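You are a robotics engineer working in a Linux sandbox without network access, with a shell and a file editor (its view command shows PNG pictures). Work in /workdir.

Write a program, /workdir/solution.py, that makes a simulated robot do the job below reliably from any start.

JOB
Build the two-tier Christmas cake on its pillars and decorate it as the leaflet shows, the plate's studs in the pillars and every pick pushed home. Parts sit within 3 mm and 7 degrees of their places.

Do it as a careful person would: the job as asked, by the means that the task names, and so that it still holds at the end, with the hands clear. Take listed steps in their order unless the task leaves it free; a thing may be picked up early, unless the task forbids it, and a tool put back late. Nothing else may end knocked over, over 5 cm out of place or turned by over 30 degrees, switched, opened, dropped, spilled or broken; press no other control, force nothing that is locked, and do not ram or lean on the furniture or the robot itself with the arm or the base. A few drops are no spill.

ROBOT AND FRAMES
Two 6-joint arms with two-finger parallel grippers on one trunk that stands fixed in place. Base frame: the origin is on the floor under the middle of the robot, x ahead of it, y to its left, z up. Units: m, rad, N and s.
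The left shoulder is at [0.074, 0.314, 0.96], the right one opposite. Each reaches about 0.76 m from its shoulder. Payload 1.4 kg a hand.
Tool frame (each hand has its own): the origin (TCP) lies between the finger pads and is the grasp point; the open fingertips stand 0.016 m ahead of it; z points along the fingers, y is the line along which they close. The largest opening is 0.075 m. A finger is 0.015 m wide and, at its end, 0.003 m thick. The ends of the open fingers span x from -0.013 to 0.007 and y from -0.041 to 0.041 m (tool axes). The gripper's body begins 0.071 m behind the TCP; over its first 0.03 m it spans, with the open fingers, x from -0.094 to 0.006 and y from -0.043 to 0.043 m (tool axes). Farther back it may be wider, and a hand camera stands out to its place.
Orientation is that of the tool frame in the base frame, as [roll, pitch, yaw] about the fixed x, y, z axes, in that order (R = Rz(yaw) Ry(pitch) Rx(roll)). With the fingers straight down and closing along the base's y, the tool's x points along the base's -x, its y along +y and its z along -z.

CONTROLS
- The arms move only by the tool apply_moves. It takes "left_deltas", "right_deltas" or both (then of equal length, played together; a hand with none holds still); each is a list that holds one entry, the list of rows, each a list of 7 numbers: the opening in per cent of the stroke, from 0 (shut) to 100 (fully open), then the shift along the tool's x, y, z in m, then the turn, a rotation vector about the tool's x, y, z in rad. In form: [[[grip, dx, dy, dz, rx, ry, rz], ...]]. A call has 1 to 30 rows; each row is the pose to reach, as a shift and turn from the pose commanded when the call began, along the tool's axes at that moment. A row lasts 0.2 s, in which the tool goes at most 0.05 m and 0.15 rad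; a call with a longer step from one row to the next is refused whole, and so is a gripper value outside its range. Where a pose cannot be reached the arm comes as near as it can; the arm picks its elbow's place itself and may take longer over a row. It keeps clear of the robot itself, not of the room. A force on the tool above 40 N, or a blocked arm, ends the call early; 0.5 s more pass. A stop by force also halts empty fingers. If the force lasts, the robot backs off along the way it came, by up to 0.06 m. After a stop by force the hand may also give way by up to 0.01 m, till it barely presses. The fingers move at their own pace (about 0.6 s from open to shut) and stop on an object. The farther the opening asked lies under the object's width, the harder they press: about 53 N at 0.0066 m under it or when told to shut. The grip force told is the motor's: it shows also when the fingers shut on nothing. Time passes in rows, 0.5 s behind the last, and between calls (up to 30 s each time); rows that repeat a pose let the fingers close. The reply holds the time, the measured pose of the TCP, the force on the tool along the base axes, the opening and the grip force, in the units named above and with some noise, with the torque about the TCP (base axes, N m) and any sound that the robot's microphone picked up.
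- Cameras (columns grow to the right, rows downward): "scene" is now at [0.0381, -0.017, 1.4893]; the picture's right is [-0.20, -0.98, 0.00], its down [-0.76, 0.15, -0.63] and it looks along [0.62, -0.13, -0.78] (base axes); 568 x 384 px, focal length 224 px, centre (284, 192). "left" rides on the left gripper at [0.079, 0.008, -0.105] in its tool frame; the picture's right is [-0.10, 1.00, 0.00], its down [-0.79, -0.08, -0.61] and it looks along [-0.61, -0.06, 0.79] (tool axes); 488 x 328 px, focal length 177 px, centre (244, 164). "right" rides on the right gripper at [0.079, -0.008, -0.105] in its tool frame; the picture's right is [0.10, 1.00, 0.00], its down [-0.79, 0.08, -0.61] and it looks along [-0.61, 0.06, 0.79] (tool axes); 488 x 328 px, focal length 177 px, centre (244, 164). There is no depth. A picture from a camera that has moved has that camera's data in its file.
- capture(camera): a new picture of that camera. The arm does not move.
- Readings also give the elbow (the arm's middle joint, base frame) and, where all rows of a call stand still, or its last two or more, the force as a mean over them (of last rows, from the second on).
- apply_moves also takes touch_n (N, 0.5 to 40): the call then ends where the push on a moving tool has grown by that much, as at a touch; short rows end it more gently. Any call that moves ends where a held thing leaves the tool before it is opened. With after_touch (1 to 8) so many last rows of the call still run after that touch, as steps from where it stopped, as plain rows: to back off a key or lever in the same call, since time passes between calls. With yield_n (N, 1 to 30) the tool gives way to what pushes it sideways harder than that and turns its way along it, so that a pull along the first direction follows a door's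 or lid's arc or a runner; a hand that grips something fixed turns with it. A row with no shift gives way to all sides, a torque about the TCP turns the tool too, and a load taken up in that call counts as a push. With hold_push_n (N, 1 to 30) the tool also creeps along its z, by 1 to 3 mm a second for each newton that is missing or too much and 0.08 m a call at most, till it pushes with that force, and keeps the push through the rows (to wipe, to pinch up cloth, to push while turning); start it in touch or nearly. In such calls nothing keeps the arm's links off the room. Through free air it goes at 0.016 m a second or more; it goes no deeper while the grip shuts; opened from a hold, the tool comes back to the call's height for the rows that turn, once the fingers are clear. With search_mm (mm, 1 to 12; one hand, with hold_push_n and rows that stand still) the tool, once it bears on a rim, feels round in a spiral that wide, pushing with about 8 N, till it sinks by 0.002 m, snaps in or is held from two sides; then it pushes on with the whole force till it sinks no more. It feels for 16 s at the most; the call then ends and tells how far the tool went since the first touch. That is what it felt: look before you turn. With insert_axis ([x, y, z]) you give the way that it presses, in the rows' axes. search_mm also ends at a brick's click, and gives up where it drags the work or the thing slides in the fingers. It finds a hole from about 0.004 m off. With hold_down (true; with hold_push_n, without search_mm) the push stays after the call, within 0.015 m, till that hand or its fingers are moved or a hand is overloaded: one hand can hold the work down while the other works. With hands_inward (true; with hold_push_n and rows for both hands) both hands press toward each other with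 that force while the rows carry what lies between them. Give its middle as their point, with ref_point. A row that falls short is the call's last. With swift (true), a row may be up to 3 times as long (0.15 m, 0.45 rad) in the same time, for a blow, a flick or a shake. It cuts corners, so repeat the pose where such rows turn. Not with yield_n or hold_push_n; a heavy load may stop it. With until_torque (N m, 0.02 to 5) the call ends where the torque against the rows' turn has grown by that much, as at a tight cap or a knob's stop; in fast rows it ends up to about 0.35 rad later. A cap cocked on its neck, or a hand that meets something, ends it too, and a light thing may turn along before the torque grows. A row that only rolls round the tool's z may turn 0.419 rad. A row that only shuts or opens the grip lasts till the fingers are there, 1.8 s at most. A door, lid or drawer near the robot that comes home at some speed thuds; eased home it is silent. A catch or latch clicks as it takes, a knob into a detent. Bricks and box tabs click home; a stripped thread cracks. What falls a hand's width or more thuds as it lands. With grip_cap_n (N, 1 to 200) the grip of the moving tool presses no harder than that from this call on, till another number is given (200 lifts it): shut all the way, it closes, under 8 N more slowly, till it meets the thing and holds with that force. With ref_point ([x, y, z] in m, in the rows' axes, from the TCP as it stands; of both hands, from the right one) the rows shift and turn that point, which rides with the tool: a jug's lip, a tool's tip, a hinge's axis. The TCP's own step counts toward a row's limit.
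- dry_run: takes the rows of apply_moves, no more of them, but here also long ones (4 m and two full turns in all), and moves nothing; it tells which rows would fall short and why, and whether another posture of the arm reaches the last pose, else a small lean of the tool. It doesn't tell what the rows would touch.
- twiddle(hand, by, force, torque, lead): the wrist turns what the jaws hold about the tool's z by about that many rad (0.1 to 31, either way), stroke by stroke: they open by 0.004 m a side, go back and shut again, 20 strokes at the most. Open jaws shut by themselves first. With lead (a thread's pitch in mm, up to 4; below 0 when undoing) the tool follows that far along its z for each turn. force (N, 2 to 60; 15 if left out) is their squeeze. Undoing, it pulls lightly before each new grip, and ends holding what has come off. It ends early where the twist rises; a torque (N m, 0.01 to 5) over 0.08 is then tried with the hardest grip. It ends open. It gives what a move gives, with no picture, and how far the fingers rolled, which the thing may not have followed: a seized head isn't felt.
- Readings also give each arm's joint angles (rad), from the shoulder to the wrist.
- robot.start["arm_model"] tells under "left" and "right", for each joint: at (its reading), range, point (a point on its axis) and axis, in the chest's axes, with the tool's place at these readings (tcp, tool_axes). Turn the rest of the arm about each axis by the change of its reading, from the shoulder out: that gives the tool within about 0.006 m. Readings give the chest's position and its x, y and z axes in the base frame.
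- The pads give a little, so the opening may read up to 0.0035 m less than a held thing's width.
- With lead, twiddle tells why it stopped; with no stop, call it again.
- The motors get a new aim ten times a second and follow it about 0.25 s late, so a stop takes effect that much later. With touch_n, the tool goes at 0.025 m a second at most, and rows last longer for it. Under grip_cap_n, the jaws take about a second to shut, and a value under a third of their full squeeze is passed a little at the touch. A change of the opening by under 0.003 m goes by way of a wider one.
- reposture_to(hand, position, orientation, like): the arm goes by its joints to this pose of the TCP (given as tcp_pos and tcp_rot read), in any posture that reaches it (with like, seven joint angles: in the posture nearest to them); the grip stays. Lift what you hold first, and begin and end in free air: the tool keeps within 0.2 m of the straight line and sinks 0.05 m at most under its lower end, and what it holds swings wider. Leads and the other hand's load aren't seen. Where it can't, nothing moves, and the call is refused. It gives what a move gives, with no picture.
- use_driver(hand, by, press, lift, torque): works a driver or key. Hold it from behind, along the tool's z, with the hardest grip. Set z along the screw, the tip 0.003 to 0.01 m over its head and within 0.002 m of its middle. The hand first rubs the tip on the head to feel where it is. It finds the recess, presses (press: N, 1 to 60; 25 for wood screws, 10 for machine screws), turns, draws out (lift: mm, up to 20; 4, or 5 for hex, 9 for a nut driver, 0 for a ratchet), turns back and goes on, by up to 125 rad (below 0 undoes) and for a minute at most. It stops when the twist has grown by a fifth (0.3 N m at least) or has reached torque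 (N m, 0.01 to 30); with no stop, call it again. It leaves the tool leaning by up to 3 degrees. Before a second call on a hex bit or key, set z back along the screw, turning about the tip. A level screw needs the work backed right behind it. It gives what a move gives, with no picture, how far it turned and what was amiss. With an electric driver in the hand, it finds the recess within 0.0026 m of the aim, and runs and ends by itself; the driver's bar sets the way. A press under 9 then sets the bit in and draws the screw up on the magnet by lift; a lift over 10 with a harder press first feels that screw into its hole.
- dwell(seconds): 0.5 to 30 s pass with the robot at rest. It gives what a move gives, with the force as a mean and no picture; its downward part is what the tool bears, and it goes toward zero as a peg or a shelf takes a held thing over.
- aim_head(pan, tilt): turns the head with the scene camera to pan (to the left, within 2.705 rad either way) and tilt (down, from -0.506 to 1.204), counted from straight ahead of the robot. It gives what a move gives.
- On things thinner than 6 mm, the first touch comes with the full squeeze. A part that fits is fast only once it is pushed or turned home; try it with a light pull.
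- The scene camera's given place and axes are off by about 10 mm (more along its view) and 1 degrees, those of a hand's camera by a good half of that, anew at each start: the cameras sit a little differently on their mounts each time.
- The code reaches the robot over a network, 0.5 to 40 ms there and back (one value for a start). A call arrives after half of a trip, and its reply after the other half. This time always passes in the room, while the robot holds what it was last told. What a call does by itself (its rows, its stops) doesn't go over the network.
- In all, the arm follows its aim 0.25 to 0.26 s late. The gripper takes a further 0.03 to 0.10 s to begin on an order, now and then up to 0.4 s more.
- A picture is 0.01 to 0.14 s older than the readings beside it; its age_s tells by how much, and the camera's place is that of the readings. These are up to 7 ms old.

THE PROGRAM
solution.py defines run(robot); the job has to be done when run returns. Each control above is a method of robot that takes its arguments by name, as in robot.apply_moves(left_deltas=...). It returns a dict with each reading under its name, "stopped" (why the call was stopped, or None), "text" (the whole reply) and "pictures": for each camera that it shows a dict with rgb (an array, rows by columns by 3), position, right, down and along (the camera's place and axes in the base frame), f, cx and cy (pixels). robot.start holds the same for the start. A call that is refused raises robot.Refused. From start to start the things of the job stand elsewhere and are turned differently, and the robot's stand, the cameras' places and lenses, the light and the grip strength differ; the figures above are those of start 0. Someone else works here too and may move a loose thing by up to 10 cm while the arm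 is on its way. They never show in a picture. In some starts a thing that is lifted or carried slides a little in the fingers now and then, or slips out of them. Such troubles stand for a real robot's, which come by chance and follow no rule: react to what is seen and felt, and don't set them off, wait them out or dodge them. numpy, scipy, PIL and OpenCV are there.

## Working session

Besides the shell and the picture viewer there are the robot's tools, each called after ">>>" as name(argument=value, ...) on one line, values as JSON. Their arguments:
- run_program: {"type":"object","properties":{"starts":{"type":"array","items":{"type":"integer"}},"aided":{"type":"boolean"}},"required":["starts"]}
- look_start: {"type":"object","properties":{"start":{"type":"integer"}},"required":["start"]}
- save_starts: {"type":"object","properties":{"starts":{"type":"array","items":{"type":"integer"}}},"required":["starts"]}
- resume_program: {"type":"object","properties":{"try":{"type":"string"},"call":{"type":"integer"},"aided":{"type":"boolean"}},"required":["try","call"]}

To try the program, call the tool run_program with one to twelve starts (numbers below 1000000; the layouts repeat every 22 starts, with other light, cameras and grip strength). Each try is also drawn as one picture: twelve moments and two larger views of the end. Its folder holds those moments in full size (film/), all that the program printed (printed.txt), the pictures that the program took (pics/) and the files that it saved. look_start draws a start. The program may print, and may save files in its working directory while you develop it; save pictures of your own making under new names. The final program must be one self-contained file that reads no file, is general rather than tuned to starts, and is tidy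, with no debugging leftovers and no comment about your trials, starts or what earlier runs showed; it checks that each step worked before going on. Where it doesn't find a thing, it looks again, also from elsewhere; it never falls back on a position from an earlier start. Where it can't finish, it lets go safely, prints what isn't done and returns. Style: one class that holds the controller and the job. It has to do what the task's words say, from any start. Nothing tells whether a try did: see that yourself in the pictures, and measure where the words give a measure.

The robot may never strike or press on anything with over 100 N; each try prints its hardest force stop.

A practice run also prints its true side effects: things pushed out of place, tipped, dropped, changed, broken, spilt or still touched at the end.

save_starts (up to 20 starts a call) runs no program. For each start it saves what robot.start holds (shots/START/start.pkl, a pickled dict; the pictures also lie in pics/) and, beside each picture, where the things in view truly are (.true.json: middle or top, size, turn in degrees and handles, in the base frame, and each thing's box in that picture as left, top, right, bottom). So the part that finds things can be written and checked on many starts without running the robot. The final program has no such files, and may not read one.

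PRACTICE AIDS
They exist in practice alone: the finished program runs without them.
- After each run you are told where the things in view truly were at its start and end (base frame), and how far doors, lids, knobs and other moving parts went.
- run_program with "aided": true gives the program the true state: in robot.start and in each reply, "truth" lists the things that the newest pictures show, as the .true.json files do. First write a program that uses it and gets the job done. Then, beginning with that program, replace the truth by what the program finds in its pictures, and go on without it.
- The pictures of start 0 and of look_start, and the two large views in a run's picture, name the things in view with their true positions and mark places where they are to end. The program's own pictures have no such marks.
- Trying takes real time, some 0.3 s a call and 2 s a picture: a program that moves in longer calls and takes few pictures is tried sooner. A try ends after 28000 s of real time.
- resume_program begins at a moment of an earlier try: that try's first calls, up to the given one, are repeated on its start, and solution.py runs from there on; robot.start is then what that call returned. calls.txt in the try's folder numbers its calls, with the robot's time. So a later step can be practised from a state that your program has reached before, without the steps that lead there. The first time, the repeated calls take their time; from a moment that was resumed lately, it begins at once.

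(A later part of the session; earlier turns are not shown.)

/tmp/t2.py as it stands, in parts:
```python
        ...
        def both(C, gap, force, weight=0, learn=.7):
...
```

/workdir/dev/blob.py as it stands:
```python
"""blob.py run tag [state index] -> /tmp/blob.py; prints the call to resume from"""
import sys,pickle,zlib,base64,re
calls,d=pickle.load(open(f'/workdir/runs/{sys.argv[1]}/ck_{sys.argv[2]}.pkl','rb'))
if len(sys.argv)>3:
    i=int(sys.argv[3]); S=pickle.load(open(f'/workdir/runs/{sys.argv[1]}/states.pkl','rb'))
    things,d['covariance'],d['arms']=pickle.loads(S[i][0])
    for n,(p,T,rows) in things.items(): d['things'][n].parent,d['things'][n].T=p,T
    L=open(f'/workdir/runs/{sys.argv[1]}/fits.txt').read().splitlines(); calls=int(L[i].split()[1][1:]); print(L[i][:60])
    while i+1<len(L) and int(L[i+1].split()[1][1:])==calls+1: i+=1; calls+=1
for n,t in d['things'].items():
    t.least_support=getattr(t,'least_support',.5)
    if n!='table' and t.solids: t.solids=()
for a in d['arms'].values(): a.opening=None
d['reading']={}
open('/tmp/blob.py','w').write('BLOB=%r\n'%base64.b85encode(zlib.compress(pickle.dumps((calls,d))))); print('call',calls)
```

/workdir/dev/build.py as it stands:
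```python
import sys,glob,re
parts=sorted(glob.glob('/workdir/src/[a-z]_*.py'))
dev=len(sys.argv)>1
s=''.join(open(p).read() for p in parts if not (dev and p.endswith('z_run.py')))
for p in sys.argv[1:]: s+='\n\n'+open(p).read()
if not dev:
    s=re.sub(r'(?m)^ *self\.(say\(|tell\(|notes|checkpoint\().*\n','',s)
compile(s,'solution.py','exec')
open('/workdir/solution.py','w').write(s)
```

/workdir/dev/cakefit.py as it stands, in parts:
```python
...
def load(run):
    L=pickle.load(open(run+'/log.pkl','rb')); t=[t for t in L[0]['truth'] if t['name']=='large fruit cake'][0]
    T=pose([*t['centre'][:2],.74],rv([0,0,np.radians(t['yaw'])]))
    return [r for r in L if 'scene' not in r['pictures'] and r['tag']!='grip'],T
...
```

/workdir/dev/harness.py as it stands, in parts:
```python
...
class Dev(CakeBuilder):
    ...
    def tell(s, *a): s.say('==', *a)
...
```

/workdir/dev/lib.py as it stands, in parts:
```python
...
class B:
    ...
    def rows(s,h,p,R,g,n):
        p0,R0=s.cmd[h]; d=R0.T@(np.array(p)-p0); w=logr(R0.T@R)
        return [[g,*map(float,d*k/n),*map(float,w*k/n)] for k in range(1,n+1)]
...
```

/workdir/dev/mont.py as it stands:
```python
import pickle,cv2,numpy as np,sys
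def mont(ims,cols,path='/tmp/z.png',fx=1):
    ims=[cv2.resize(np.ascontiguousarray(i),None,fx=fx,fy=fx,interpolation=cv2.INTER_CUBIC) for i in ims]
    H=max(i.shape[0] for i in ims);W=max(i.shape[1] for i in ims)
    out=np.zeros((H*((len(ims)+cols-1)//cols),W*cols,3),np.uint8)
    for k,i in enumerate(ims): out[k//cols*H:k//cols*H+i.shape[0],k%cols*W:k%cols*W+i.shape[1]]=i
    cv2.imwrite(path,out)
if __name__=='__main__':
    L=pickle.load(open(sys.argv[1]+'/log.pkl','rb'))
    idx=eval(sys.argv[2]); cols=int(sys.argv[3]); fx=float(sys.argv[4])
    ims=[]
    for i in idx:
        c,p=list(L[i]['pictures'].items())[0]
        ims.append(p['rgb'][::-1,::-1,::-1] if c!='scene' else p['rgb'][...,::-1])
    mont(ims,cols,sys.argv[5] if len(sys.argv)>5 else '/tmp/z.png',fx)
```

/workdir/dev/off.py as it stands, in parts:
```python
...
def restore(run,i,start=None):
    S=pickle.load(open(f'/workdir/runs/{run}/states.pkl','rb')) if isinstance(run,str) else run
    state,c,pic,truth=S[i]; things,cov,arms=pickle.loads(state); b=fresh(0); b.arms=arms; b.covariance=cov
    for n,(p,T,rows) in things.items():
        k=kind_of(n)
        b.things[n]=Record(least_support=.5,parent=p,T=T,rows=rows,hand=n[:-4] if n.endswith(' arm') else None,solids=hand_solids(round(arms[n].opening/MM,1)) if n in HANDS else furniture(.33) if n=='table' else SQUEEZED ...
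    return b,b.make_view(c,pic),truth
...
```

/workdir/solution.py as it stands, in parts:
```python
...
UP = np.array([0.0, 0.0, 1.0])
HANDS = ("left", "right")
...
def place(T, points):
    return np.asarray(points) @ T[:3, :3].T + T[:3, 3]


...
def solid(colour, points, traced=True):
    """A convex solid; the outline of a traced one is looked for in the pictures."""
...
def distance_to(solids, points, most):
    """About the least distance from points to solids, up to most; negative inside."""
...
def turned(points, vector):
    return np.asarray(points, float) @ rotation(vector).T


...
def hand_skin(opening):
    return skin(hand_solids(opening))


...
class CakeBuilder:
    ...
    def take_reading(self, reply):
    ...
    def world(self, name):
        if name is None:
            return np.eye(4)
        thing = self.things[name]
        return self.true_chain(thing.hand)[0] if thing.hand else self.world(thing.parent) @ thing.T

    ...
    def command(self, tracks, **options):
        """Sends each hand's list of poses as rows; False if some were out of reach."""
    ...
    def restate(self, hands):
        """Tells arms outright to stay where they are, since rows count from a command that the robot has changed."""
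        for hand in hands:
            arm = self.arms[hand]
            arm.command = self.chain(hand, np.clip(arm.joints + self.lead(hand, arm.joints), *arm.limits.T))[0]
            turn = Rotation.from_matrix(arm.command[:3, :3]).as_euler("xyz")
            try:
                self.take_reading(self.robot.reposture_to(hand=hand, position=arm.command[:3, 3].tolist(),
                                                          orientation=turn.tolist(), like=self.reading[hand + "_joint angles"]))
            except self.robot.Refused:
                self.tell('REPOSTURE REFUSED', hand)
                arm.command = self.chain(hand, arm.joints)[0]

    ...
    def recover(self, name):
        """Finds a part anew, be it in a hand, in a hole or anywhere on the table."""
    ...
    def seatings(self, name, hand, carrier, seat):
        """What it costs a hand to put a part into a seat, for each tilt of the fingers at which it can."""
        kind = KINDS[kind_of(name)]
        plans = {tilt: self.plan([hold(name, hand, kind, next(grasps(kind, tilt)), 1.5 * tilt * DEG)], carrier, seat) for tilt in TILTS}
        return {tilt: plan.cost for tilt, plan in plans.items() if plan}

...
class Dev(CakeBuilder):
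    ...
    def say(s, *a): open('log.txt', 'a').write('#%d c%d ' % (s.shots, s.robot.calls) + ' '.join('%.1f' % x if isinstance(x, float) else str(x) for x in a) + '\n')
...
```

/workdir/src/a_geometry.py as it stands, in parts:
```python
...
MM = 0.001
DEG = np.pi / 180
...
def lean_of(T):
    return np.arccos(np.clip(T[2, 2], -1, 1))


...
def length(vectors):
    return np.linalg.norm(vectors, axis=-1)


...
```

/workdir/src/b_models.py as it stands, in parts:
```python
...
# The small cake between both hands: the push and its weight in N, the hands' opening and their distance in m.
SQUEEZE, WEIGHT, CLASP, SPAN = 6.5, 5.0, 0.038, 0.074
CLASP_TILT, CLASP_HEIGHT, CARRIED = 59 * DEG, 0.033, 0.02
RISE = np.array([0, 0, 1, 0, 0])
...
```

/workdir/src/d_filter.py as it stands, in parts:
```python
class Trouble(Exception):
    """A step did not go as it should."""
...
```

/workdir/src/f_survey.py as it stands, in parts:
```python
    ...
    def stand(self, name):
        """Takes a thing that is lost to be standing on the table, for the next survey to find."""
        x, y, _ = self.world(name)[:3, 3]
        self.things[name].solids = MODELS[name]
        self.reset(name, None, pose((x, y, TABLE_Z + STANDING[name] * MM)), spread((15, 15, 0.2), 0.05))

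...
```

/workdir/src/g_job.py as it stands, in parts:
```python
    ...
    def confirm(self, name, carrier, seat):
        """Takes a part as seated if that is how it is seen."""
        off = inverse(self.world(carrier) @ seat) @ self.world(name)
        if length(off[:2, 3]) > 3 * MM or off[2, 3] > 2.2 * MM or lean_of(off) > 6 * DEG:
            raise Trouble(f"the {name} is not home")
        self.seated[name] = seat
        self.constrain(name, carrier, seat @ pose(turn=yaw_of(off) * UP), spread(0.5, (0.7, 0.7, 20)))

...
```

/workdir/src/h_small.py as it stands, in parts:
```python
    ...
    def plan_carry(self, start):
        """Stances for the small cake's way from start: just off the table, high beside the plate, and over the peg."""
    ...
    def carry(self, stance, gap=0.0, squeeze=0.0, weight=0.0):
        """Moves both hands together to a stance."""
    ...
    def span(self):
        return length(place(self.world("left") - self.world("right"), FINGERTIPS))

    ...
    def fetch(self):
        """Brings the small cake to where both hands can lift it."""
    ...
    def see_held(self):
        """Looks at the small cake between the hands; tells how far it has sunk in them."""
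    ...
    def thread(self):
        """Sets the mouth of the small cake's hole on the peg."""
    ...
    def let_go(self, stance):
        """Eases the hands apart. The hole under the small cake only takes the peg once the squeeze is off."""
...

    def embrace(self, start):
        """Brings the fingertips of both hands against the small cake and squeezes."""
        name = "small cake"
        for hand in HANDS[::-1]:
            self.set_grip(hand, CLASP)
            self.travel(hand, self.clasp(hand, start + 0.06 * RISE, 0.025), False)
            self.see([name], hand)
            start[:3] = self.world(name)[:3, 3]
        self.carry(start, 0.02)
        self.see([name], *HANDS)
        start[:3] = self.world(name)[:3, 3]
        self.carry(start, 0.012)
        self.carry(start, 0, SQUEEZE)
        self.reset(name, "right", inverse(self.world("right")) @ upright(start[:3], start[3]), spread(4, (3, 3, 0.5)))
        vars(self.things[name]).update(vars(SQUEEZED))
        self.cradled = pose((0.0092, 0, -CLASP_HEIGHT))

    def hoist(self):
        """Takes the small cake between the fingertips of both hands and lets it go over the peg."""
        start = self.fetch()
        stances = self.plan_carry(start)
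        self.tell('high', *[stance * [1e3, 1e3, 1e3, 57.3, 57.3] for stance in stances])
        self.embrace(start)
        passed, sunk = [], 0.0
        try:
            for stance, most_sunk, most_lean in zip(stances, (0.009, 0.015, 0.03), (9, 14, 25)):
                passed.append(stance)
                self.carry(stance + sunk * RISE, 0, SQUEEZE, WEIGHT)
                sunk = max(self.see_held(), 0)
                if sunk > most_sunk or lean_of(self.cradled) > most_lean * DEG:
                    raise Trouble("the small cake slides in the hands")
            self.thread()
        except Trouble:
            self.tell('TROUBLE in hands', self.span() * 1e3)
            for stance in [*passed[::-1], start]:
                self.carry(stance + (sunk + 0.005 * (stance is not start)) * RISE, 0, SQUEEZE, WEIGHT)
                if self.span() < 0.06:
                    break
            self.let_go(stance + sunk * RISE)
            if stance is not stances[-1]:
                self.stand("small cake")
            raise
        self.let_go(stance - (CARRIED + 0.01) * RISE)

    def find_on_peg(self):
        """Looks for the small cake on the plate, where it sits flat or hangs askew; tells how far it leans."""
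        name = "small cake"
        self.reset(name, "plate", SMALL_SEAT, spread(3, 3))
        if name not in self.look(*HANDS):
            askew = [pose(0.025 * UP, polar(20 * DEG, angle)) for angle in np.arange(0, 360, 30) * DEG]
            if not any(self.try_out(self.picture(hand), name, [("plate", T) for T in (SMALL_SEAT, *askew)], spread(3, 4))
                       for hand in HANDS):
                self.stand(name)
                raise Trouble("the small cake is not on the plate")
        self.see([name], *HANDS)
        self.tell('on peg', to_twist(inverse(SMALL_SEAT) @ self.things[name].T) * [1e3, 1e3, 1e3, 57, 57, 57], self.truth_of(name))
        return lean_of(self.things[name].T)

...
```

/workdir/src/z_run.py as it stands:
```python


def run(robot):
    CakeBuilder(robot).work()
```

```bash
cd /workdir && grep -n "TROUBLE" -B4 -A2 runs/070_start141/log.txt | cut -c1-200 | head -9; grep -n "def __init__" -A22 src/d_filter.py | head -30; python3 - <<'E'
s=open('/workdir/src/h_small.py').read()
old=s[s.index('    def hoist('):s.index('    def find_on_peg(')]
new='''    def hoist(self):
        """Takes the small cake between the fingertips of both hands and lets it go over the peg.

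        If it slides or swings on the way, it is set down again; after a slide the hands squeeze a little harder.
        """
        start = self.fetch()
        stances = self.plan_carry(start)
        self.tell('high', *[stance * [1e3, 1e3, 1e3, 57.3, 57.3] for stance in stances])
        squeeze = SQUEEZE + 0.5 * min(self.slides, 2)
        self.embrace(start, squeeze)
        passed, sunk = [], 0.0
        try:
            for stance, most_sunk, most_lean in zip(stances, (6.5, 11, 30), (9, 14, 25)):
                passed.append(stance)
                self.carry(stance + sunk * RISE, 0, squeeze, WEIGHT)
                sunk = max(self.see_held(), 0)
                if sunk > (most_sunk + self.slides) * MM:
                    self.slides += 1
                    raise Trouble("the small cake slides in the hands")
                if lean_of(self.cradled) > most_lean * DEG:
                    raise Trouble("the small cake swings in the hands")
            self.thread()
        except Trouble:
            self.tell('TROUBLE in hands', self.span() * 1e3)
            for stance in [*passed[::-1], start]:
                self.carry(stance + (sunk + 0.005 * (stance is not start)) * RISE, 0, squeeze, WEIGHT)
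                if self.span() < 0.058:
                    break
            self.let_go(stance + sunk * RISE)
            if stance is not stances[-1]:
                self.stand("small cake")
            raise
        self.let_go(stance - (CARRIED + 0.01) * RISE)

'''
s=s.replace(old,new).replace('def embrace(self, start):','def embrace(self, start, squeeze):').replace('self.carry(start, 0, SQUEEZE)','self.carry(start, 0, squeeze)')
open('/workdir/src/h_small.py','w').write(s)
s=open('/workdir/src/b_models.py').read(); s=s.replace('= 6.5, 5.0, 0.038','= 7.0, 5.0, 0.038'); open('/workdir/src/b_models.py','w').write(s)
s=open('/workdir/src/g_job.py').read(); s=s.replace('length(off[:2, 3]) > 3 * MM or off[2, 3]','length(off[:2, 3]) > 6 * MM or off[2, 3]').replace('"""Takes a part as seated if that is how it is seen."""','"""Takes a part as seated if it is seen upright and fully down, which it can only be in its hole."""'); open('/workdir/src/g_job.py','w').write(s)
E
```

```text
65-#133 c410 tip [-0.4 -0.6 7.3] lean [-0.3 0.1 0.2] [2.7, -2.2, -0.2] true [0.549, -0.1, 0.907] tilt 1 yaw -139.0 | est 0.5539 -0.1055 0.9074 lean 0.3 yaw -139
66-#135 c421 tip [0.3 -0.0 -6.1] lean [0.3 -0.1 -0.2] [0.6, -0.9, 0.8] true [0.549, -0.099, 0.893] tilt 0 yaw -139.0 | est 0.5536 -0.1056 0.8942 lean 0.4 yaw -140
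67-#137 c447 tip [-0.4 1.0 -73.7] lean [0.3 0.1 0.2] [-1.6, 0.8, 4.7] true [0.55, -0.099, 0.825] tilt 0 yaw -139.0 | est 0.5549 -0.1060 0.8254 lean 0.4 yaw -139
68-#139 c452 == pillar 1 [-0.4 0.1 2.6 0.3 -0.3 0.4] true [0.55, -0.099, 0.825] tilt 0 yaw -139.0 | est 0.5545 -0.1055 0.8279 lean 0.5 yaw -139
69:#139 c452 == TROUBLE the pillar 1 is not home 568.1
70-#139 c452 checkpoint trouble452
71-#139 c458 == pillar 1 right tilt 35 cost 0.61 585.2
--
84-#164 c538 tip [-0.6 1.2 -3.9] lean [0.3 0.3 -1.0] [1.0, -0.4, 0.9] true [0.548, -0.009, 0.895] tilt 1 yaw -125.0 | est 0.5538 -0.0158 0.8962 lean 0.5 yaw -130
10:    def __init__(self, robot):
11-        self.robot = robot
12-        self.things, self.seated = {}, {}
13-        self.lost = self.cradled = self.table_edge = None
14-        self.covariance = np.zeros((0, 0))
15-        self.arms = {hand: self.make_arm(hand) for hand in HANDS}
16-        self.add("head", None, pose(), np.zeros(6))
17-        self.add("scene camera", "head", pose(), spread((8, 8, 12), 1.0))
18-        for hand, arm in self.arms.items():
19-            self.add(hand + " arm", None, pose(), np.r_[JOINT_ERROR, JOINT_PLAY])
20-            self.things[hand + " arm"].hand = hand
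21-            self.add(hand, hand + " arm", pose((-MM, 0, -4 * MM)), spread(2.5, 0.3))
22-            self.add(hand + " camera", hand, arm.mount, spread((4, 4, 6.5), 0.45))
23-        self.take_reading(robot.start)
24-
25-    # ------------------------------------------------------------ arms
26-
27-    def make_arm(self, hand):
28-        start = self.robot.start
29-        model, chest = start["arm_model"][hand], pose(start["chest position"], np.transpose(start["chest axes"]))
30-        axes = np.array(model["axis"])[JOINTS] @ chest[:3, :3].T
31-        tool = pose(model["tcp"], Rotation.from_matrix(np.transpose(model["tool_axes"])).as_matrix())
32-        read = self.read_pose(start, hand)
```

```bash
cd /workdir && sed -i 's/^        self.lost = self.cradled = self.table_edge = None$/&\n        self.slides = 0/' src/d_filter.py && sed -i "s/^d\['reading'\]={}/d['reading']={}; d.setdefault('slides',0)/" dev/blob.py && python3 dev/build.py && python3 dev/names.py && wc -l solution.py && awk 'length>120 {print NR": "length}' solution.py | wc -l; awk 'length>124 {print NR": "$0}' solution.py; head -40 solution.py; grep -n "#" solution.py | grep -v "# ------" | cut -c1-170; grep -n "^class\|^def run" solution.py
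```

```text
undefined set()
self.? set()
unused {'run', '__init__'}
2106 solution.py
35
287:                   *(solid("gold", turned(piece, (0, k * 60 * DEG, 0)) + 26.1 * UP) for piece in FLAKE_ARM for k in range(6))],
1033:                                                           orientation=turn.tolist(), like=self.reading[hand + "_joint angles"]))
1243:         anywhere = [upright((x, y, T[2, 3]), turn) for x in (0.47, 0.69) for y in np.arange(-0.44, 0.45, 0.22) for turn in turns]
1306:         ways = [(hand, grasp, self.askew(hand, T @ grasp)) for tilt in TILTS for grasp in grasps(kind, tilt) for hand in HANDS]
1317:                 options.append(Record(**{**vars(way), "cost": way.cost + 0.7 * askew ** 2}, carrier=carrier, seat=turned_seat))
1545:         for inward, across, higher, swing in product((0, 0.03, 0.06), np.arange(0, 0.25, 0.04), (0, 0.04), (0, -0.12, 0.12)):
1549:             room = self.gap(np.vstack([part_skin("small cake") + stance[:3] for stance in way]), ("small cake", "table", *HANDS))
1790:         scene = [(thing.solids, view.from_world @ self.world(other)) for other, thing in self.things.items() if other != name]
1884:         hidden = [last, cake + (0.13, 0.06, 0.01), block + (0.12, 0, 0.01), block + (0, 0.15, 0.01), cake + (0.1, -0.13, 0.01)]
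1930:         plans = {tilt: self.plan([hold(name, hand, kind, next(grasps(kind, tilt)), 1.5 * tilt * DEG)], carrier, seat) for tilt in TILTS}
1946:             fouls = option.kind is pinch and distance_to(bodies, place(option.grasp, hand_skin(pinch.width[1])), 0.01) < 2 * MM
1967:                           for back, opening in ((0, kind.snug or kind.opening), (0.015, kind.opening), (0.04, kind.opening))]
1970:                     both = np.minimum(leeway, self.leeway(taker, axes @ (held @ grasp)[:3, :3], point + axes @ (held @ grasp)[:3, 3]))
1972:                         options.append(hold(name, taker, kind, grasp, cost + seatings[tilt] - 100 * room - 3 * min(both[index], 0.35)))
2080:             for hole in sorted(holes, key=lambda hole: -length(place(self.world("cake"), hole * MM) - self.arms["left"].points[0])):
"""Builds and decorates the two-tier Christmas cake.

One Kalman filter holds the pose of every thing together with the errors of the joints and of the
camera mounts. It is fed by fitting the outlines of simple solid models to the pictures, so parts are
steered by where they are seen to be rather than by the arms' readings.
"""
from functools import lru_cache
from itertools import product
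from types import SimpleNamespace as Record

import cv2
import numpy as np
from scipy.ndimage import gaussian_filter1d
from scipy.spatial import ConvexHull
from scipy.spatial.transform import Rotation

MM = 0.001
DEG = np.pi / 180
UP = np.array([0.0, 0.0, 1.0])
HANDS = ("left", "right")
OTHER = {"left": "right", "right": "left"}
SIDE = {"left": 1, "right": -1}
JOINTS = [0, 1, 3, 4, 5, 6]


# ---------------------------------------------------------------- poses

def rotation(vector):
    return cv2.Rodrigues(np.array(vector, float))[0]


def rotation_vector(matrix):
    return Rotation.from_matrix(matrix[:3, :3]).as_rotvec()


def pose(position=(0, 0, 0), turn=(0, 0, 0)):
    """A 4x4 pose from a position and a rotation vector or matrix."""
    T = np.eye(4)
    T[:3, :3] = turn if np.ndim(turn) == 2 else rotation(turn)
    T[:3, 3] = position
266:# Parts have their origin where they bear on what carries them, with z up.
289:# The holes of the block: x, y, the height of the part's seat and the part's yaw in degrees.
296:JOINT_FRICTION = np.array([0.0003, 0.0025, 0.001, 0.010, 0.0045, 0.0035])  # lead that just sets a joint going
301:PIN_CONTRAST = np.array([[0.5, 2], [0.5, -2], [0.3, 0]])  # lightness and pinkness
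303:BLURS = {"gold": (0.25, 0.5, 0.9), "green": (0.5,), "red": (0.5,)}  # how much background may show in an edge pixel
304:YIELDING = spread((0.3, 0.3, 2), 0.1)  # a cake gives way by about a millimetre for each newton
306:# holds lists the ways to grip a part: the bearing of the fingers in degrees and the point that goes to the point pad
307:# of the hand. A grip is good if it reads width. The part may go in at any period of degrees; draw frees it.
308:# Opened only to snug, the fingers come to rest on a holly's leaves rather than beside them.
322:# A fallen part is taken from below, and the other hand then takes it properly. Most are pinched by the pin, but the
323:# first touch on so thin a thing comes with the full squeeze, which a holly does not bear: it is held by its leaves.
330:# The small cake between both hands: the push and its weight in N, the hands' opening and their distance in m.
334:# Off the table the hands go flatter, so that only the fingertips touch the cake and not the fingers' smooth backs.
339:STANDING = {"cake": 0, "block": 0, "small cake": 0, "plate": STUD}  # heights of their origins over the table
406:            if colour == "gold":  # in deep shade it shows hardly any colour
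561:    prior[:6, :6], prior[6, 6] = np.linalg.inv(spread), 1 / 0.15 ** 2  # the last unknown is the blur's bias
580:    if not faint.any() or agrees[faint].mean() < 0.7:  # such outlines count only where they show well
1909:            thing.least_support = 0.3  # it had not moved, so it only shows badly
668:class Trouble(Exception):
672:class CakeBuilder:
2105:def run(robot):
```

```bash
cd /workdir && cp solution.py /tmp/before.py && python3 - <<'E'
import glob,re
R=[
('''                  *(solid("gold", turned(piece, (0, k * 60 * DEG, 0)) + 26.1 * UP) for piece in FLAKE_ARM for k in range(6))],''',
 '''                  *(solid("gold", turned(piece, (0, k * 60 * DEG, 0)) + 26.1 * UP)
                    for piece in FLAKE_ARM for k in range(6))],'''),
('''                self.take_reading(self.robot.reposture_to(hand=hand, position=arm.command[:3, 3].tolist(),
                                                          orientation=turn.tolist(), like=self.reading[hand + "_joint angles"]))''',
 '''                self.take_reading(self.robot.reposture_to(hand=hand, position=arm.command[:3, 3].tolist(),
                                                          orientation=turn.tolist(),
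                                                          like=self.reading[hand + "_joint angles"]))'''),
('''turn) for x in (0.47, 0.69) for y in np.arange(-0.44, 0.45, 0.22) for turn in turns]''','''turn)
                    for x in (0.47, 0.69) for y in np.arange(-0.44, 0.45, 0.22) for turn in turns]'''),
('''T @ grasp)) for tilt in TILTS for grasp in grasps(kind, tilt) for hand in HANDS]''','''T @ grasp))
                for tilt in TILTS for grasp in grasps(kind, tilt) for hand in HANDS]'''),
('''0.7 * askew ** 2}, carrier=carrier, seat=turned_seat))''','''0.7 * askew ** 2},
                                      carrier=carrier, seat=turned_seat))'''),
('''np.arange(0, 0.25, 0.04), (0, 0.04), (0, -0.12, 0.12)):''','''np.arange(0, 0.25, 0.04),
                                                     (0, 0.04), (0, -0.12, 0.12)):'''),
('''for stance in way]), ("small cake", "table", *HANDS))''','''for stance in way]),
                            ("small cake", "table", *HANDS))'''),
('''view.from_world @ self.world(other)) for other, thing in self.things.items() if other != name]''','''view.from_world @ self.world(other))
                 for other, thing in self.things.items() if other != name]'''),
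('''block + (0, 0.15, 0.01), cake + (0.1, -0.13, 0.01)]''','''block + (0, 0.15, 0.01),
                  cake + (0.1, -0.13, 0.01)]'''),
('''1.5 * tilt * DEG)], carrier, seat) for tilt in TILTS}''','''1.5 * tilt * DEG)], carrier, seat)
                 for tilt in TILTS}'''),
('''            fouls = option.kind is pinch and distance_to(bodies, place(option.grasp, hand_skin(pinch.width[1])), 0.01) < 2 * MM''',
 '''            fouls = (option.kind is pinch
                     and distance_to(bodies, place(option.grasp, hand_skin(pinch.width[1])), 0.01) < 2 * MM)'''),
('''(0.015, kind.opening), (0.04, kind.opening))]''','''(0.015, kind.opening),
                                                (0.04, kind.opening))]'''),
('''axes @ (held @ grasp)[:3, :3], point + axes @ (held @ grasp)[:3, 3]))''','''axes @ (held @ grasp)[:3, :3],
                                                          point + axes @ (held @ grasp)[:3, 3]))'''),
('''grasp, cost + seatings[tilt] - 100 * room - 3 * min(both[index], 0.35)))''','''grasp,
                                            cost + seatings[tilt] - 100 * room - 3 * min(both[index], 0.35)))'''),
('''            for hole in sorted(holes, key=lambda hole: -length(place(self.world("cake"), hole * MM) - self.arms["left"].points[0])):''',
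 '''            for hole in sorted(holes, key=lambda hole: -length(place(self.world("cake"), hole * MM)
                                                               - self.arms["left"].points[0])):'''),
]
for a,b in R:
    hit=[f for f in glob.glob('src/*.py') if a in open(f).read()]
    assert len(hit)==1,(a,hit)
    s=open(hit[0]).read(); assert s.count(a)==1,a; open(hit[0],'w').write(s.replace(a,b))
E
python3 dev/build.py && python3 -c "
import ast; print(ast.dump(ast.parse(open('/tmp/before.py').read()))==ast.dump(ast.parse(open('/workdir/solution.py').read())))"; grep -c "say(\|tell(\|checkpoint\|truth" solution.py; grep -n "say(\|tell(\|checkpoint\|truth\|notes" solution.py; rm -rf versions/src073; cp -r src versions/src073; cp solution.py versions/v073.py
cat > /tmp/s3.py <<'E'
exec(open('/workdir/dev/off.py').read())
S=pickle.load(open('/workdir/runs/070_start134/states.pkl','rb'))
b,v,t=restore(S,129); held=b.things['pillar 3'].T
b,v0,t=restore(S,131); b,v1,t=restore(S,132); b.__class__=Dev; b.notes=''; b.tell=lambda *a:print(*a); b.truth_of=lambda n:''
it=iter([v0,v1]); b.picture=lambda c:next(it); b.travel=b.watch=lambda *a,**k:None
b.things['pillar 3'].T=held; b.things['pillar 3'].parent='left'
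b.recover('pillar 3'); print(b.things['pillar 3'].parent,b.things['pillar 3'].least_support,len(b.things['pillar 3'].solids),(b.things['pillar 3'].T-held)[:3,3]*1e3)
E
python3 /tmp/s3.py
```

```text
True
0
tried pillar 3 True 
left 0.3 4 [-0.2 0.2 -0.7]
```

>>> run_program(starts=[200,201,202,203,204,205,206,207,208,209,210,211])

```text
start 200: the program ran to its end; ended at 1066 s after 748 calls; force stops 0; side effects: none; picture: runs/073_start200/film.png
truly, at the start (base frame, m): large fruit cake middle [0.598, -0.034, 0.783], turned -73.0 degrees; cake pillar middle [0.634, 0.291, 0.817], turned -111.0 degrees; holly pick middle [0.495, 0.34, 0.773], turned -111.0 degrees; cake pillar middle [0.612, 0.235, 0.817], turned -111.0 degrees; holly pick middle [0.473, 0.286, 0.773], turned -71.0 degrees; cake pillar middle [0.59, 0.179, 0.817], turned -111.0 degrees; holly pick middle [0.45, 0.232, 0.773], turned -31.0 degrees; sugar fir tree middle [0.546, 0.293, 0.792], turned -111.0 degrees; separator plate middle [0.466, -0.339, 0.763], turned -94.0 degrees; small fruit cake middle [0.717, -0.264, 0.77], turned -73.0 degrees; snowflake topper middle [0.521, 0.228, 0.789], turned -111.0 degrees
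truly, at the end (base frame, m): large fruit cake middle [0.598, -0.034, 0.783], turned -73.0 degrees; holly pick middle [0.534, -0.056, 0.824], turned -124.0 degrees; cake pillar middle [0.56, 0.002, 0.825], turned -139.0 degrees; holly pick middle [0.617, 0.032, 0.824], turned -113.0 degrees; cake pillar middle [0.586, -0.085, 0.825], turned -137.0 degrees; separator plate middle [0.599, -0.034, 0.912], turned -73.0 degrees; small fruit cake middle [0.599, -0.035, 0.932], turned -68.0 degrees; snowflake topper middle [0.6, -0.035, 0.975], turned -124.0 degrees
Setback: the robot was stopped in row 11 (right hand): the held thing left the tool; the commanded pose is now the measured one.
The cake is built and decorated.

start 201: the program ran to its end; ended at 1047 s after 776 calls; force stops 0; side effects: none; picture: runs/073_start201/film.png
truly, at the start (base frame, m): large fruit cake middle [0.551, -0.042, 0.783], turned -107.0 degrees; cake pillar middle [0.598, 0.283, 0.817], turned -109.0 degrees; holly pick middle [0.458, 0.327, 0.773], turned -109.0 degrees; cake pillar middle [0.578, 0.226, 0.817], turned -109.0 degrees; holly pick middle [0.438, 0.272, 0.773], turned -69.0 degrees; cake pillar middle [0.559, 0.17, 0.817], turned -109.0 degrees; holly pick middle [0.417, 0.217, 0.773], turned -29.0 degrees; sugar fir tree middle [0.511, 0.282, 0.792], turned -109.0 degrees; separator plate middle [0.488, -0.303, 0.763], turned -106.0 degrees; small fruit cake middle [0.671, -0.292, 0.77], turned -128.0 degrees; snowflake topper middle [0.488, 0.215, 0.789], turned -109.0 degrees; pillar block middle [0.512, 0.249, 0.758], turned -109.0 degrees
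truly, at the end (base frame, m): large fruit cake middle [0.551, -0.042, 0.783], turned -107.0 degrees; cake pillar middle [0.514, -0.078, 0.825], turned -151.0 degrees; holly pick middle [0.487, -0.025, 0.824], turned -131.0 degrees; cake pillar middle [0.54, 0.008, 0.825], turned -119.0 degrees; holly pick middle [0.569, -0.108, 0.824], turned -65.0 degrees; separator plate middle [0.552, -0.042, 0.912], turned -107.0 degrees; small fruit cake middle [0.552, -0.042, 0.932], turned -132.0 degrees; snowflake topper middle [0.552, -0.043, 0.975], turned -120.0 degrees; pillar block middle [0.512, 0.249, 0.758], turned -109.0 degrees
The cake is built and decorated.

start 202: the program ran to its end; ended at 1016 s after 778 calls; force stops 0; side effects: none; picture: runs/073_start202/film.png
truly, at the start (base frame, m): large fruit cake middle [0.539, -0.044, 0.783], turned -70.0 degrees; cake pillar middle [0.604, 0.307, 0.817], turned -87.0 degrees; holly pick middle [0.458, 0.295, 0.773], turned -87.0 degrees; cake pillar middle [0.607, 0.247, 0.817], turned -87.0 degrees; holly pick middle [0.46, 0.237, 0.773], turned -47.0 degrees; cake pillar middle [0.61, 0.187, 0.817], turned -87.0 degrees; holly pick middle [0.461, 0.178, 0.773], turned -7.0 degrees; sugar fir tree middle [0.524, 0.273, 0.792], turned -87.0 degrees; separator plate middle [0.541, -0.447, 0.763], turned -102.0 degrees; small fruit cake middle [0.679, -0.271, 0.77], turned -102.0 degrees; snowflake topper middle [0.527, 0.203, 0.789], turned -87.0 degrees; pillar block middle [0.537, 0.243, 0.758], turned -87.0 degrees
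truly, at the end (base frame, m): large fruit cake middle [0.54, -0.046, 0.783], turned -70.0 degrees; holly pick middle [0.554, 0.02, 0.824], turned -121.0 degrees; cake pillar middle [0.531, -0.097, 0.825], turned -119.0 degrees; cake pillar middle [0.5, -0.013, 0.825], turned -125.0 degrees; holly pick middle [0.476, -0.067, 0.824], turned -11.0 degrees; separator plate middle [0.54, -0.046, 0.912], turned -71.0 degrees; small fruit cake middle [0.54, -0.046, 0.932], turned -93.0 degrees; snowflake topper middle [0.54, -0.046, 0.975], turned -124.0 degrees; pillar block middle [0.537, 0.243, 0.758], turned -87.0 degrees
The cake is built and decorated.

start 203: the program ran to its end; ended at 1213 s after 919 calls; force stops 0; side effects: none; picture: runs/073_start203/film.png
truly, at the start (base frame, m): large fruit cake middle [0.564, -0.054, 0.783], turned -108.0 degrees; cake pillar middle [0.577, 0.324, 0.817], turned -85.0 degrees; holly pick middle [0.431, 0.306, 0.773], turned -85.0 degrees; cake pillar middle [0.582, 0.264, 0.817], turned -85.0 degrees; holly pick middle [0.435, 0.248, 0.773], turned -45.0 degrees; cake pillar middle [0.587, 0.204, 0.817], turned -85.0 degrees; holly pick middle [0.438, 0.189, 0.773], turned -5.0 degrees; sugar fir tree middle [0.498, 0.287, 0.792], turned -85.0 degrees; separator plate middle [0.463, -0.41, 0.763], turned -98.0 degrees; small fruit cake middle [0.627, -0.3, 0.77], turned -74.0 degrees; snowflake topper middle [0.504, 0.217, 0.789], turned -85.0 degrees; pillar block middle [0.512, 0.258, 0.758], turned -85.0 degrees
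truly, at the end (base frame, m): large fruit cake middle [0.564, -0.054, 0.783], turned -108.0 degrees; cake pillar middle [0.526, -0.089, 0.825], turned -121.0 degrees; holly pick middle [0.501, -0.032, 0.824], turned -68.0 degrees; cake pillar middle [0.553, -0.003, 0.825], turned -107.0 degrees; separator plate middle [0.564, -0.054, 0.912], turned 12.0 degrees; small fruit cake middle [0.565, -0.053, 0.932], turned -70.0 degrees; snowflake topper middle [0.565, -0.053, 0.975], turned -122.0 degrees; pillar block middle [0.513, 0.258, 0.758], turned -85.0 degrees
Setback: the plate is not seen where it should be.
Setback: the cake is not seen where it should be.
Setback: the cake is not seen where it should be.
Setback: the plate is not home.
The cake is built and decorated.

start 204: the program ran to its end; ended at 1069 s after 771 calls; force stops 0; side effects: none; picture: runs/073_start204/film.png
truly, at the start (base frame, m): large fruit cake middle [0.617, -0.05, 0.783], turned -87.0 degrees; cake pillar middle [0.627, 0.241, 0.817], turned -99.0 degrees; holly pick middle [0.481, 0.259, 0.773], turned -99.0 degrees; cake pillar middle [0.617, 0.182, 0.817], turned -99.0 degrees; holly pick middle [0.471, 0.202, 0.773], turned -59.0 degrees; cake pillar middle [0.608, 0.123, 0.817], turned -99.0 degrees; holly pick middle [0.46, 0.144, 0.773], turned -19.0 degrees; sugar fir tree middle [0.541, 0.224, 0.792], turned -99.0 degrees; separator plate middle [0.483, -0.381, 0.763], turned -127.0 degrees; small fruit cake middle [0.66, -0.263, 0.77], turned -72.0 degrees; snowflake topper middle [0.53, 0.155, 0.789], turned -99.0 degrees
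truly, at the end (base frame, m): large fruit cake middle [0.617, -0.05, 0.783], turned -87.0 degrees; cake pillar middle [0.589, -0.007, 0.825], turned -117.0 degrees; cake pillar middle [0.594, -0.097, 0.825], turned -128.0 degrees; holly pick middle [0.551, -0.053, 0.824], turned -66.0 degrees; separator plate middle [0.618, -0.049, 0.912], turned -87.0 degrees; small fruit cake middle [0.619, -0.049, 0.932], turned -42.0 degrees; snowflake topper middle [0.619, -0.049, 0.975], turned -126.0 degrees
The cake is built and decorated.

start 205: the program ran to its end; ended at 960 s after 708 calls; force stops 0; side effects: none; picture: runs/073_start205/film.png
truly, at the start (base frame, m): large fruit cake middle [0.538, -0.015, 0.783], turned -97.0 degrees; cake pillar middle [0.598, 0.312, 0.817], turned -90.0 degrees; holly pick middle [0.451, 0.307, 0.773], turned -90.0 degrees; cake pillar middle [0.598, 0.252, 0.817], turned -90.0 degrees; holly pick middle [0.45, 0.249, 0.773], turned -50.0 degrees; cake pillar middle [0.598, 0.192, 0.817], turned -90.0 degrees; holly pick middle [0.448, 0.19, 0.773], turned -10.0 degrees; sugar fir tree middle [0.516, 0.282, 0.792], turned -90.0 degrees; separator plate middle [0.478, -0.338, 0.763], turned -85.0 degrees; small fruit cake middle [0.679, -0.235, 0.77], turned -55.0 degrees; snowflake topper middle [0.516, 0.212, 0.789], turned -90.0 degrees
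truly, at the end (base frame, m): large fruit cake middle [0.538, -0.015, 0.783], turned -97.0 degrees; cake pillar middle [0.507, -0.057, 0.825], turned -119.0 degrees; cake pillar middle [0.518, 0.033, 0.825], turned -108.0 degrees; holly pick middle [0.47, -0.004, 0.824], turned -5.0 degrees; separator plate middle [0.539, -0.016, 0.912], turned -97.0 degrees; small fruit cake middle [0.539, -0.015, 0.932], turned -49.0 degrees; snowflake topper middle [0.539, -0.015, 0.975], turned -125.0 degrees; pillar block middle [0.528, 0.252, 0.758], turned -90.0 degrees
The cake is built and decorated.

start 206: the program ran to its end; ended at 1004 s after 751 calls; force stops 0; side effects: none; picture: runs/073_start206/film.png
truly, at the start (base frame, m): large fruit cake middle [0.568, -0.075, 0.783], turned -85.0 degrees; cake pillar middle [0.634, 0.303, 0.817], turned -97.0 degrees; holly pick middle [0.488, 0.317, 0.773], turned -97.0 degrees; cake pillar middle [0.627, 0.243, 0.817], turned -97.0 degrees; holly pick middle [0.48, 0.259, 0.773], turned -57.0 degrees; cake pillar middle [0.619, 0.184, 0.817], turned -97.0 degrees; holly pick middle [0.471, 0.201, 0.773], turned -17.0 degrees; sugar fir tree middle [0.549, 0.284, 0.792], turned -97.0 degrees; separator plate middle [0.47, -0.36, 0.763], turned -107.0 degrees; small fruit cake middle [0.632, -0.303, 0.77], turned -74.0 degrees; snowflake topper middle [0.54, 0.214, 0.789], turned -97.0 degrees
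truly, at the end (base frame, m): large fruit cake middle [0.568, -0.075, 0.783], turned -85.0 degrees; cake pillar middle [0.545, -0.122, 0.825], turned -141.0 degrees; cake pillar middle [0.538, -0.033, 0.825], turned -132.0 degrees; holly pick middle [0.502, -0.08, 0.824], turned -73.0 degrees; separator plate middle [0.567, -0.075, 0.912], turned -85.0 degrees; small fruit cake middle [0.566, -0.075, 0.932], turned -67.0 degrees; snowflake topper middle [0.566, -0.075, 0.975], turned -131.0 degrees
The cake is built and decorated.

start 207: the program ran to its end; ended at 978 s after 726 calls; force stops 0; side effects: none; picture: runs/073_start207/film.png
truly, at the start (base frame, m): large fruit cake middle [0.575, -0.053, 0.783], turned -89.0 degrees; cake pillar middle [0.643, 0.268, 0.817], turned -102.0 degrees; holly pick middle [0.498, 0.294, 0.773], turned -102.0 degrees; cake pillar middle [0.63, 0.209, 0.817], turned -102.0 degrees; holly pick middle [0.485, 0.237, 0.773], turned -62.0 degrees; cake pillar middle [0.618, 0.15, 0.817], turned -102.0 degrees; holly pick middle [0.471, 0.18, 0.773], turned -22.0 degrees; sugar fir tree middle [0.556, 0.256, 0.792], turned -102.0 degrees; separator plate middle [0.531, -0.439, 0.763], turned -121.0 degrees; small fruit cake middle [0.664, -0.27, 0.77], turned -79.0 degrees; snowflake topper middle [0.542, 0.187, 0.789], turned -102.0 degrees
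truly, at the end (base frame, m): large fruit cake middle [0.575, -0.053, 0.783], turned -89.0 degrees; cake pillar middle [0.549, -0.099, 0.825], turned -133.0 degrees; holly pick middle [0.508, -0.054, 0.824], turned -67.0 degrees; cake pillar middle [0.548, -0.009, 0.825], turned -123.0 degrees; separator plate middle [0.574, -0.054, 0.912], turned -89.0 degrees; small fruit cake middle [0.574, -0.054, 0.932], turned -68.0 degrees; snowflake topper middle [0.573, -0.054, 0.975], turned -131.0 degrees
The cake is built and decorated.

start 208: the program ran to its end; ended at 980 s after 721 calls; force stops 0; side effects: none; picture: runs/073_start208/film.png
truly, at the start (base frame, m): large fruit cake middle [0.577, 0.008, 0.783], turned -103.0 degrees; cake pillar middle [0.595, 0.316, 0.817], turned -100.0 degrees; holly pick middle [0.449, 0.336, 0.773], turned -100.0 degrees; cake pillar middle [0.584, 0.256, 0.817], turned -100.0 degrees; holly pick middle [0.438, 0.279, 0.773], turned -60.0 degrees; cake pillar middle [0.574, 0.197, 0.817], turned -100.0 degrees; holly pick middle [0.426, 0.221, 0.773], turned -20.0 degrees; sugar fir tree middle [0.509, 0.3, 0.792], turned -100.0 degrees; separator plate middle [0.477, -0.314, 0.763], turned -91.0 degrees; small fruit cake middle [0.64, -0.24, 0.77], turned -78.0 degrees; snowflake topper middle [0.497, 0.231, 0.789], turned -100.0 degrees; pillar block middle [0.515, 0.269, 0.758], turned -100.0 degrees
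truly, at the end (base frame, m): large fruit cake middle [0.577, 0.008, 0.783], turned -103.0 degrees; cake pillar middle [0.561, 0.058, 0.825], turned -131.0 degrees; cake pillar middle [0.541, -0.03, 0.825], turned -133.0 degrees; holly pick middle [0.512, 0.026, 0.824], turned -63.0 degrees; separator plate middle [0.576, 0.009, 0.912], turned -103.0 degrees; small fruit cake middle [0.577, 0.009, 0.932], turned -75.0 degrees; snowflake topper middle [0.576, 0.009, 0.975], turned -122.0 degrees; pillar block middle [0.515, 0.269, 0.758], turned -100.0 degrees
The cake is built and decorated.

start 209: the program ran to its end; ended at 1033 s after 761 calls; force stops 0; side effects: none; picture: runs/073_start209/film.png
truly, at the start (base frame, m): large fruit cake middle [0.543, -0.044, 0.783], turned -97.0 degrees; cake pillar middle [0.574, 0.332, 0.817], turned -62.0 degrees; holly pick middle [0.446, 0.259, 0.773], turned -62.0 degrees; cake pillar middle [0.602, 0.279, 0.817], turned -62.0 degrees; holly pick middle [0.473, 0.207, 0.773], turned -22.0 degrees; cake pillar middle [0.63, 0.226, 0.817], turned -62.0 degrees; holly pick middle [0.499, 0.154, 0.773], turned 18.0 degrees; sugar fir tree middle [0.515, 0.267, 0.792], turned -62.0 degrees; separator plate middle [0.525, -0.454, 0.763], turned -108.0 degrees; small fruit cake middle [0.674, -0.285, 0.77], turned -89.0 degrees; snowflake topper middle [0.548, 0.205, 0.789], turned -62.0 degrees
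truly, at the end (base frame, m): large fruit cake middle [0.543, -0.044, 0.783], turned -97.0 degrees; holly pick middle [0.478, -0.035, 0.824], turned -65.0 degrees; cake pillar middle [0.513, -0.086, 0.825], turned -97.0 degrees; cake pillar middle [0.523, 0.004, 0.825], turned -85.0 degrees; separator plate middle [0.545, -0.044, 0.912], turned -97.0 degrees; small fruit cake middle [0.545, -0.044, 0.932], turned -91.0 degrees; snowflake topper middle [0.546, -0.045, 0.975], turned -123.0 degrees
The cake is built and decorated.

start 210: the program ran to its end; ended at 1013 s after 744 calls; force stops 0; side effects: none; picture: runs/073_start210/film.png
truly, at the start (base frame, m): large fruit cake middle [0.618, -0.038, 0.783], turned -98.0 degrees; cake pillar middle [0.646, 0.291, 0.817], turned -106.0 degrees; holly pick middle [0.503, 0.328, 0.773], turned -106.0 degrees; cake pillar middle [0.629, 0.234, 0.817], turned -106.0 degrees; holly pick middle [0.487, 0.272, 0.773], turned -66.0 degrees; cake pillar middle [0.612, 0.176, 0.817], turned -106.0 degrees; holly pick middle [0.468, 0.216, 0.773], turned -26.0 degrees; sugar fir tree middle [0.559, 0.285, 0.792], turned -106.0 degrees; separator plate middle [0.519, -0.444, 0.763], turned -92.0 degrees; small fruit cake middle [0.603, -0.243, 0.77], turned -87.0 degrees; snowflake topper middle [0.539, 0.218, 0.789], turned -106.0 degrees
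truly, at the end (base frame, m): large fruit cake middle [0.618, -0.039, 0.783], turned -98.0 degrees; cake pillar middle [0.599, 0.01, 0.825], turned -128.0 degrees; cake pillar middle [0.586, -0.08, 0.825], turned -131.0 degrees; holly pick middle [0.553, -0.032, 0.824], turned -128.0 degrees; separator plate middle [0.618, -0.039, 0.912], turned -98.0 degrees; small fruit cake middle [0.619, -0.04, 0.932], turned -91.0 degrees; snowflake topper middle [0.619, -0.04, 0.975], turned -123.0 degrees
The cake is built and decorated.

start 211: the program ran to its end; ended at 1083 s after 791 calls; force stops 0; side effects: none; picture: runs/073_start211/film.png
truly, at the start (base frame, m): large fruit cake middle [0.627, 0.015, 0.783], turned -112.0 degrees; cake pillar middle [0.578, 0.348, 0.817], turned -90.0 degrees; holly pick middle [0.431, 0.344, 0.773], turned -90.0 degrees; cake pillar middle [0.578, 0.288, 0.817], turned -90.0 degrees; holly pick middle [0.431, 0.286, 0.773], turned -50.0 degrees; cake pillar middle [0.578, 0.228, 0.817], turned -90.0 degrees; holly pick middle [0.429, 0.227, 0.773], turned -10.0 degrees; sugar fir tree middle [0.496, 0.319, 0.792], turned -90.0 degrees; separator plate middle [0.476, -0.385, 0.763], turned -55.0 degrees; small fruit cake middle [0.661, -0.222, 0.77], turned -98.0 degrees; snowflake topper middle [0.496, 0.249, 0.789], turned -90.0 degrees; pillar block middle [0.508, 0.289, 0.758], turned -90.0 degrees
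truly, at the end (base frame, m): large fruit cake middle [0.627, 0.015, 0.783], turned -112.0 degrees; cake pillar middle [0.586, -0.017, 0.825], turned -119.0 degrees; holly pick middle [0.565, 0.043, 0.824], turned -50.0 degrees; separator plate middle [0.628, 0.016, 0.912], turned 8.0 degrees; small fruit cake middle [0.628, 0.016, 0.932], turned -99.0 degrees; snowflake topper middle [0.628, 0.017, 0.975], turned -118.0 degrees; pillar block middle [0.509, 0.288, 0.758], turned -90.0 degrees
The cake is built and decorated.
```

```bash
cd /workdir; ls runs/073_start200 runs/073_start200/film | head -30; python3 -c "
import cv2
print(cv2.imread('runs/073_start200/film.png').shape)
import glob
for f in sorted(glob.glob('runs/073_start200/film/*'))[-3:]: print(f, cv2.imread(f).shape)"
```

```text
runs/073_start200:
calls.txt
film
film.png
pics
printed.txt
solution.py

runs/073_start200/film:
00_0s.png
01_53s.png
02_101s.png
03_133s.png
04_193s.png
05_277s.png
06_385s.png
07_535s.png
08_737s.png
09_837s.png
10_935s.png
11_1066s.png
(1000, 1280, 3)
runs/073_start200/film/09_837s.png (400, 640, 3)
runs/073_start200/film/10_935s.png (400, 640, 3)
runs/073_start200/film/11_1066s.png (400, 640, 3)
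```

View /workdir/runs/073_start200/film.png

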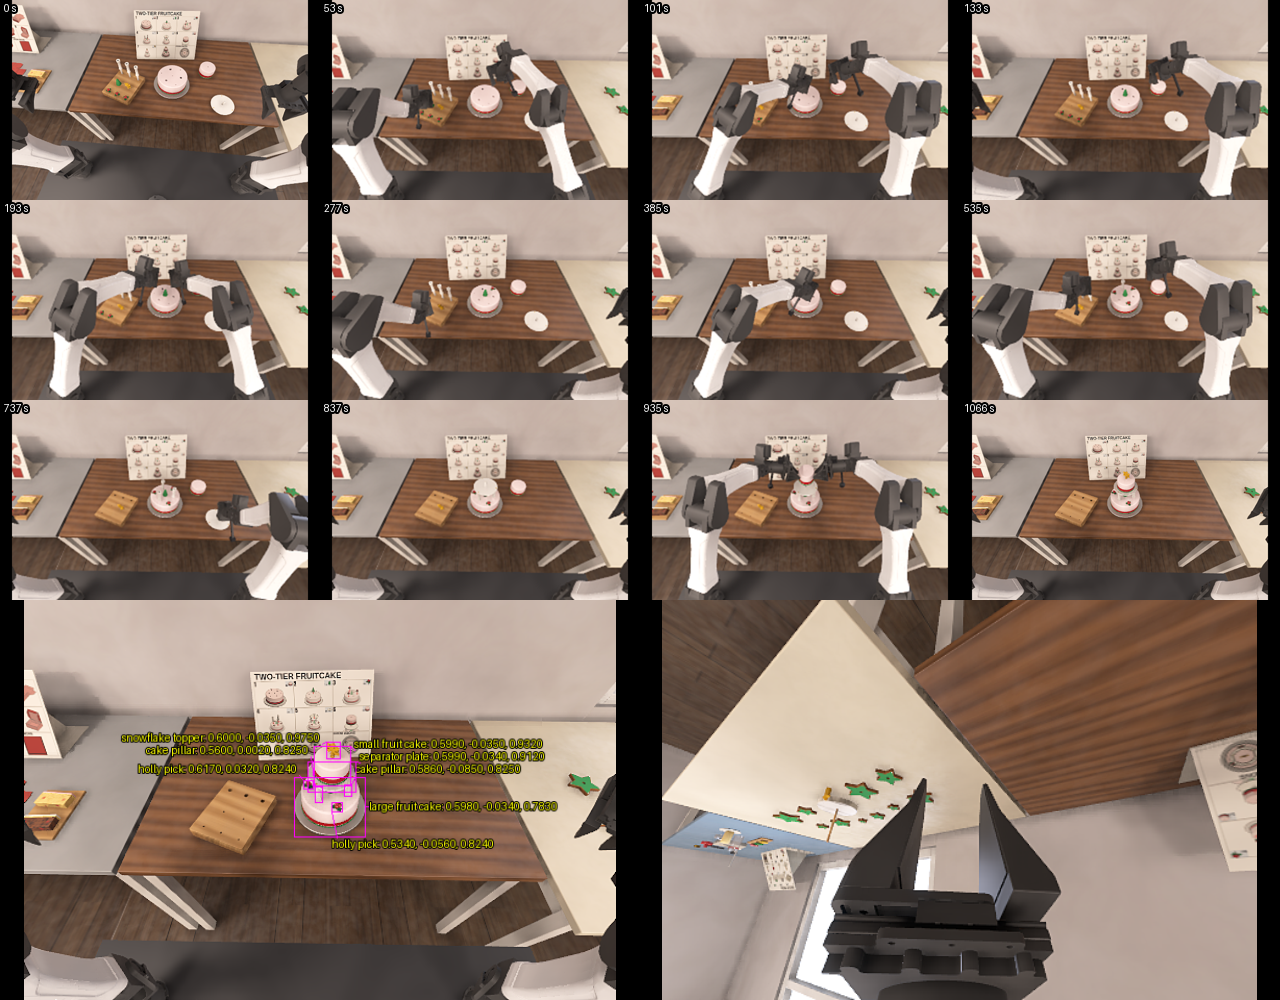

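```bash
cd /workdir && ls runs/073_start200/pics | tail -4; cat > /tmp/e1.py <<'E'
import glob,json,cv2,numpy as np,sys,re
cakes=eval(sys.argv[2]); rows=[]
for r,c in zip(sorted(glob.glob('/workdir/runs/%s_*'%sys.argv[1])),cakes):
    tiles=[]
    for cam in ('left','right'):
        best=None
        for f in sorted(glob.glob(r+'/pics/*_%s.png'%cam),key=lambda f:int(f.split('/')[-1].split('_')[0]))[-(11 if cam=='left' else 7):]:
            d=json.load(open(f[:-4]+'.json')); d=d.get('camera',d) if isinstance(d.get('camera'),dict) else d
            A=np.array([d['right'],d['down'],d['along']]); P=np.array(d['position']); p=A@(np.array([*c,.87])-P)
            if p[2]<.05: continue
            u=p[:2]/p[2]*d['f']+[d['cx'],d['cy']]; s=P[2]+.3*np.linalg.norm(u-[244,164])/244
            if 20<u[0]<468 and 20<u[1]<308 and (best is None or s<best[0]): best=(s,f,u,d['f']*.13/p[2])
        if best is None: tiles.append(np.zeros((300,300,3),'u1')); continue
        _,f,u,h=best; im=cv2.getRectSubPix(cv2.imread(f),(int(2*h),int(2*h)),tuple(map(float,u)))[::-1,::-1]
        im=cv2.resize(im,(300,300),interpolation=cv2.INTER_CUBIC); cv2.putText(im,r[-3:]+cam[0],(4,18),0,.6,(0,255,255),2); tiles.append(im)
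    rows.append(np.hstack(tiles))
while len(rows)%3: rows.append(0*rows[0])
cv2.imwrite('/tmp/z.png',np.vstack([np.hstack(rows[k:k+3]) for k in range(0,len(rows),3)]))
E
python3 /tmp/e1.py 073 '[(.598,-.034),(.551,-.042),(.54,-.046),(.564,-.054),(.617,-.05),(.538,-.015),(.568,-.075),(.575,-.053),(.577,.008),(.543,-.044),(.618,-.039),(.627,.015)]'
```

```text
794_left.json
794_left.png
795_right.json
795_right.png
```

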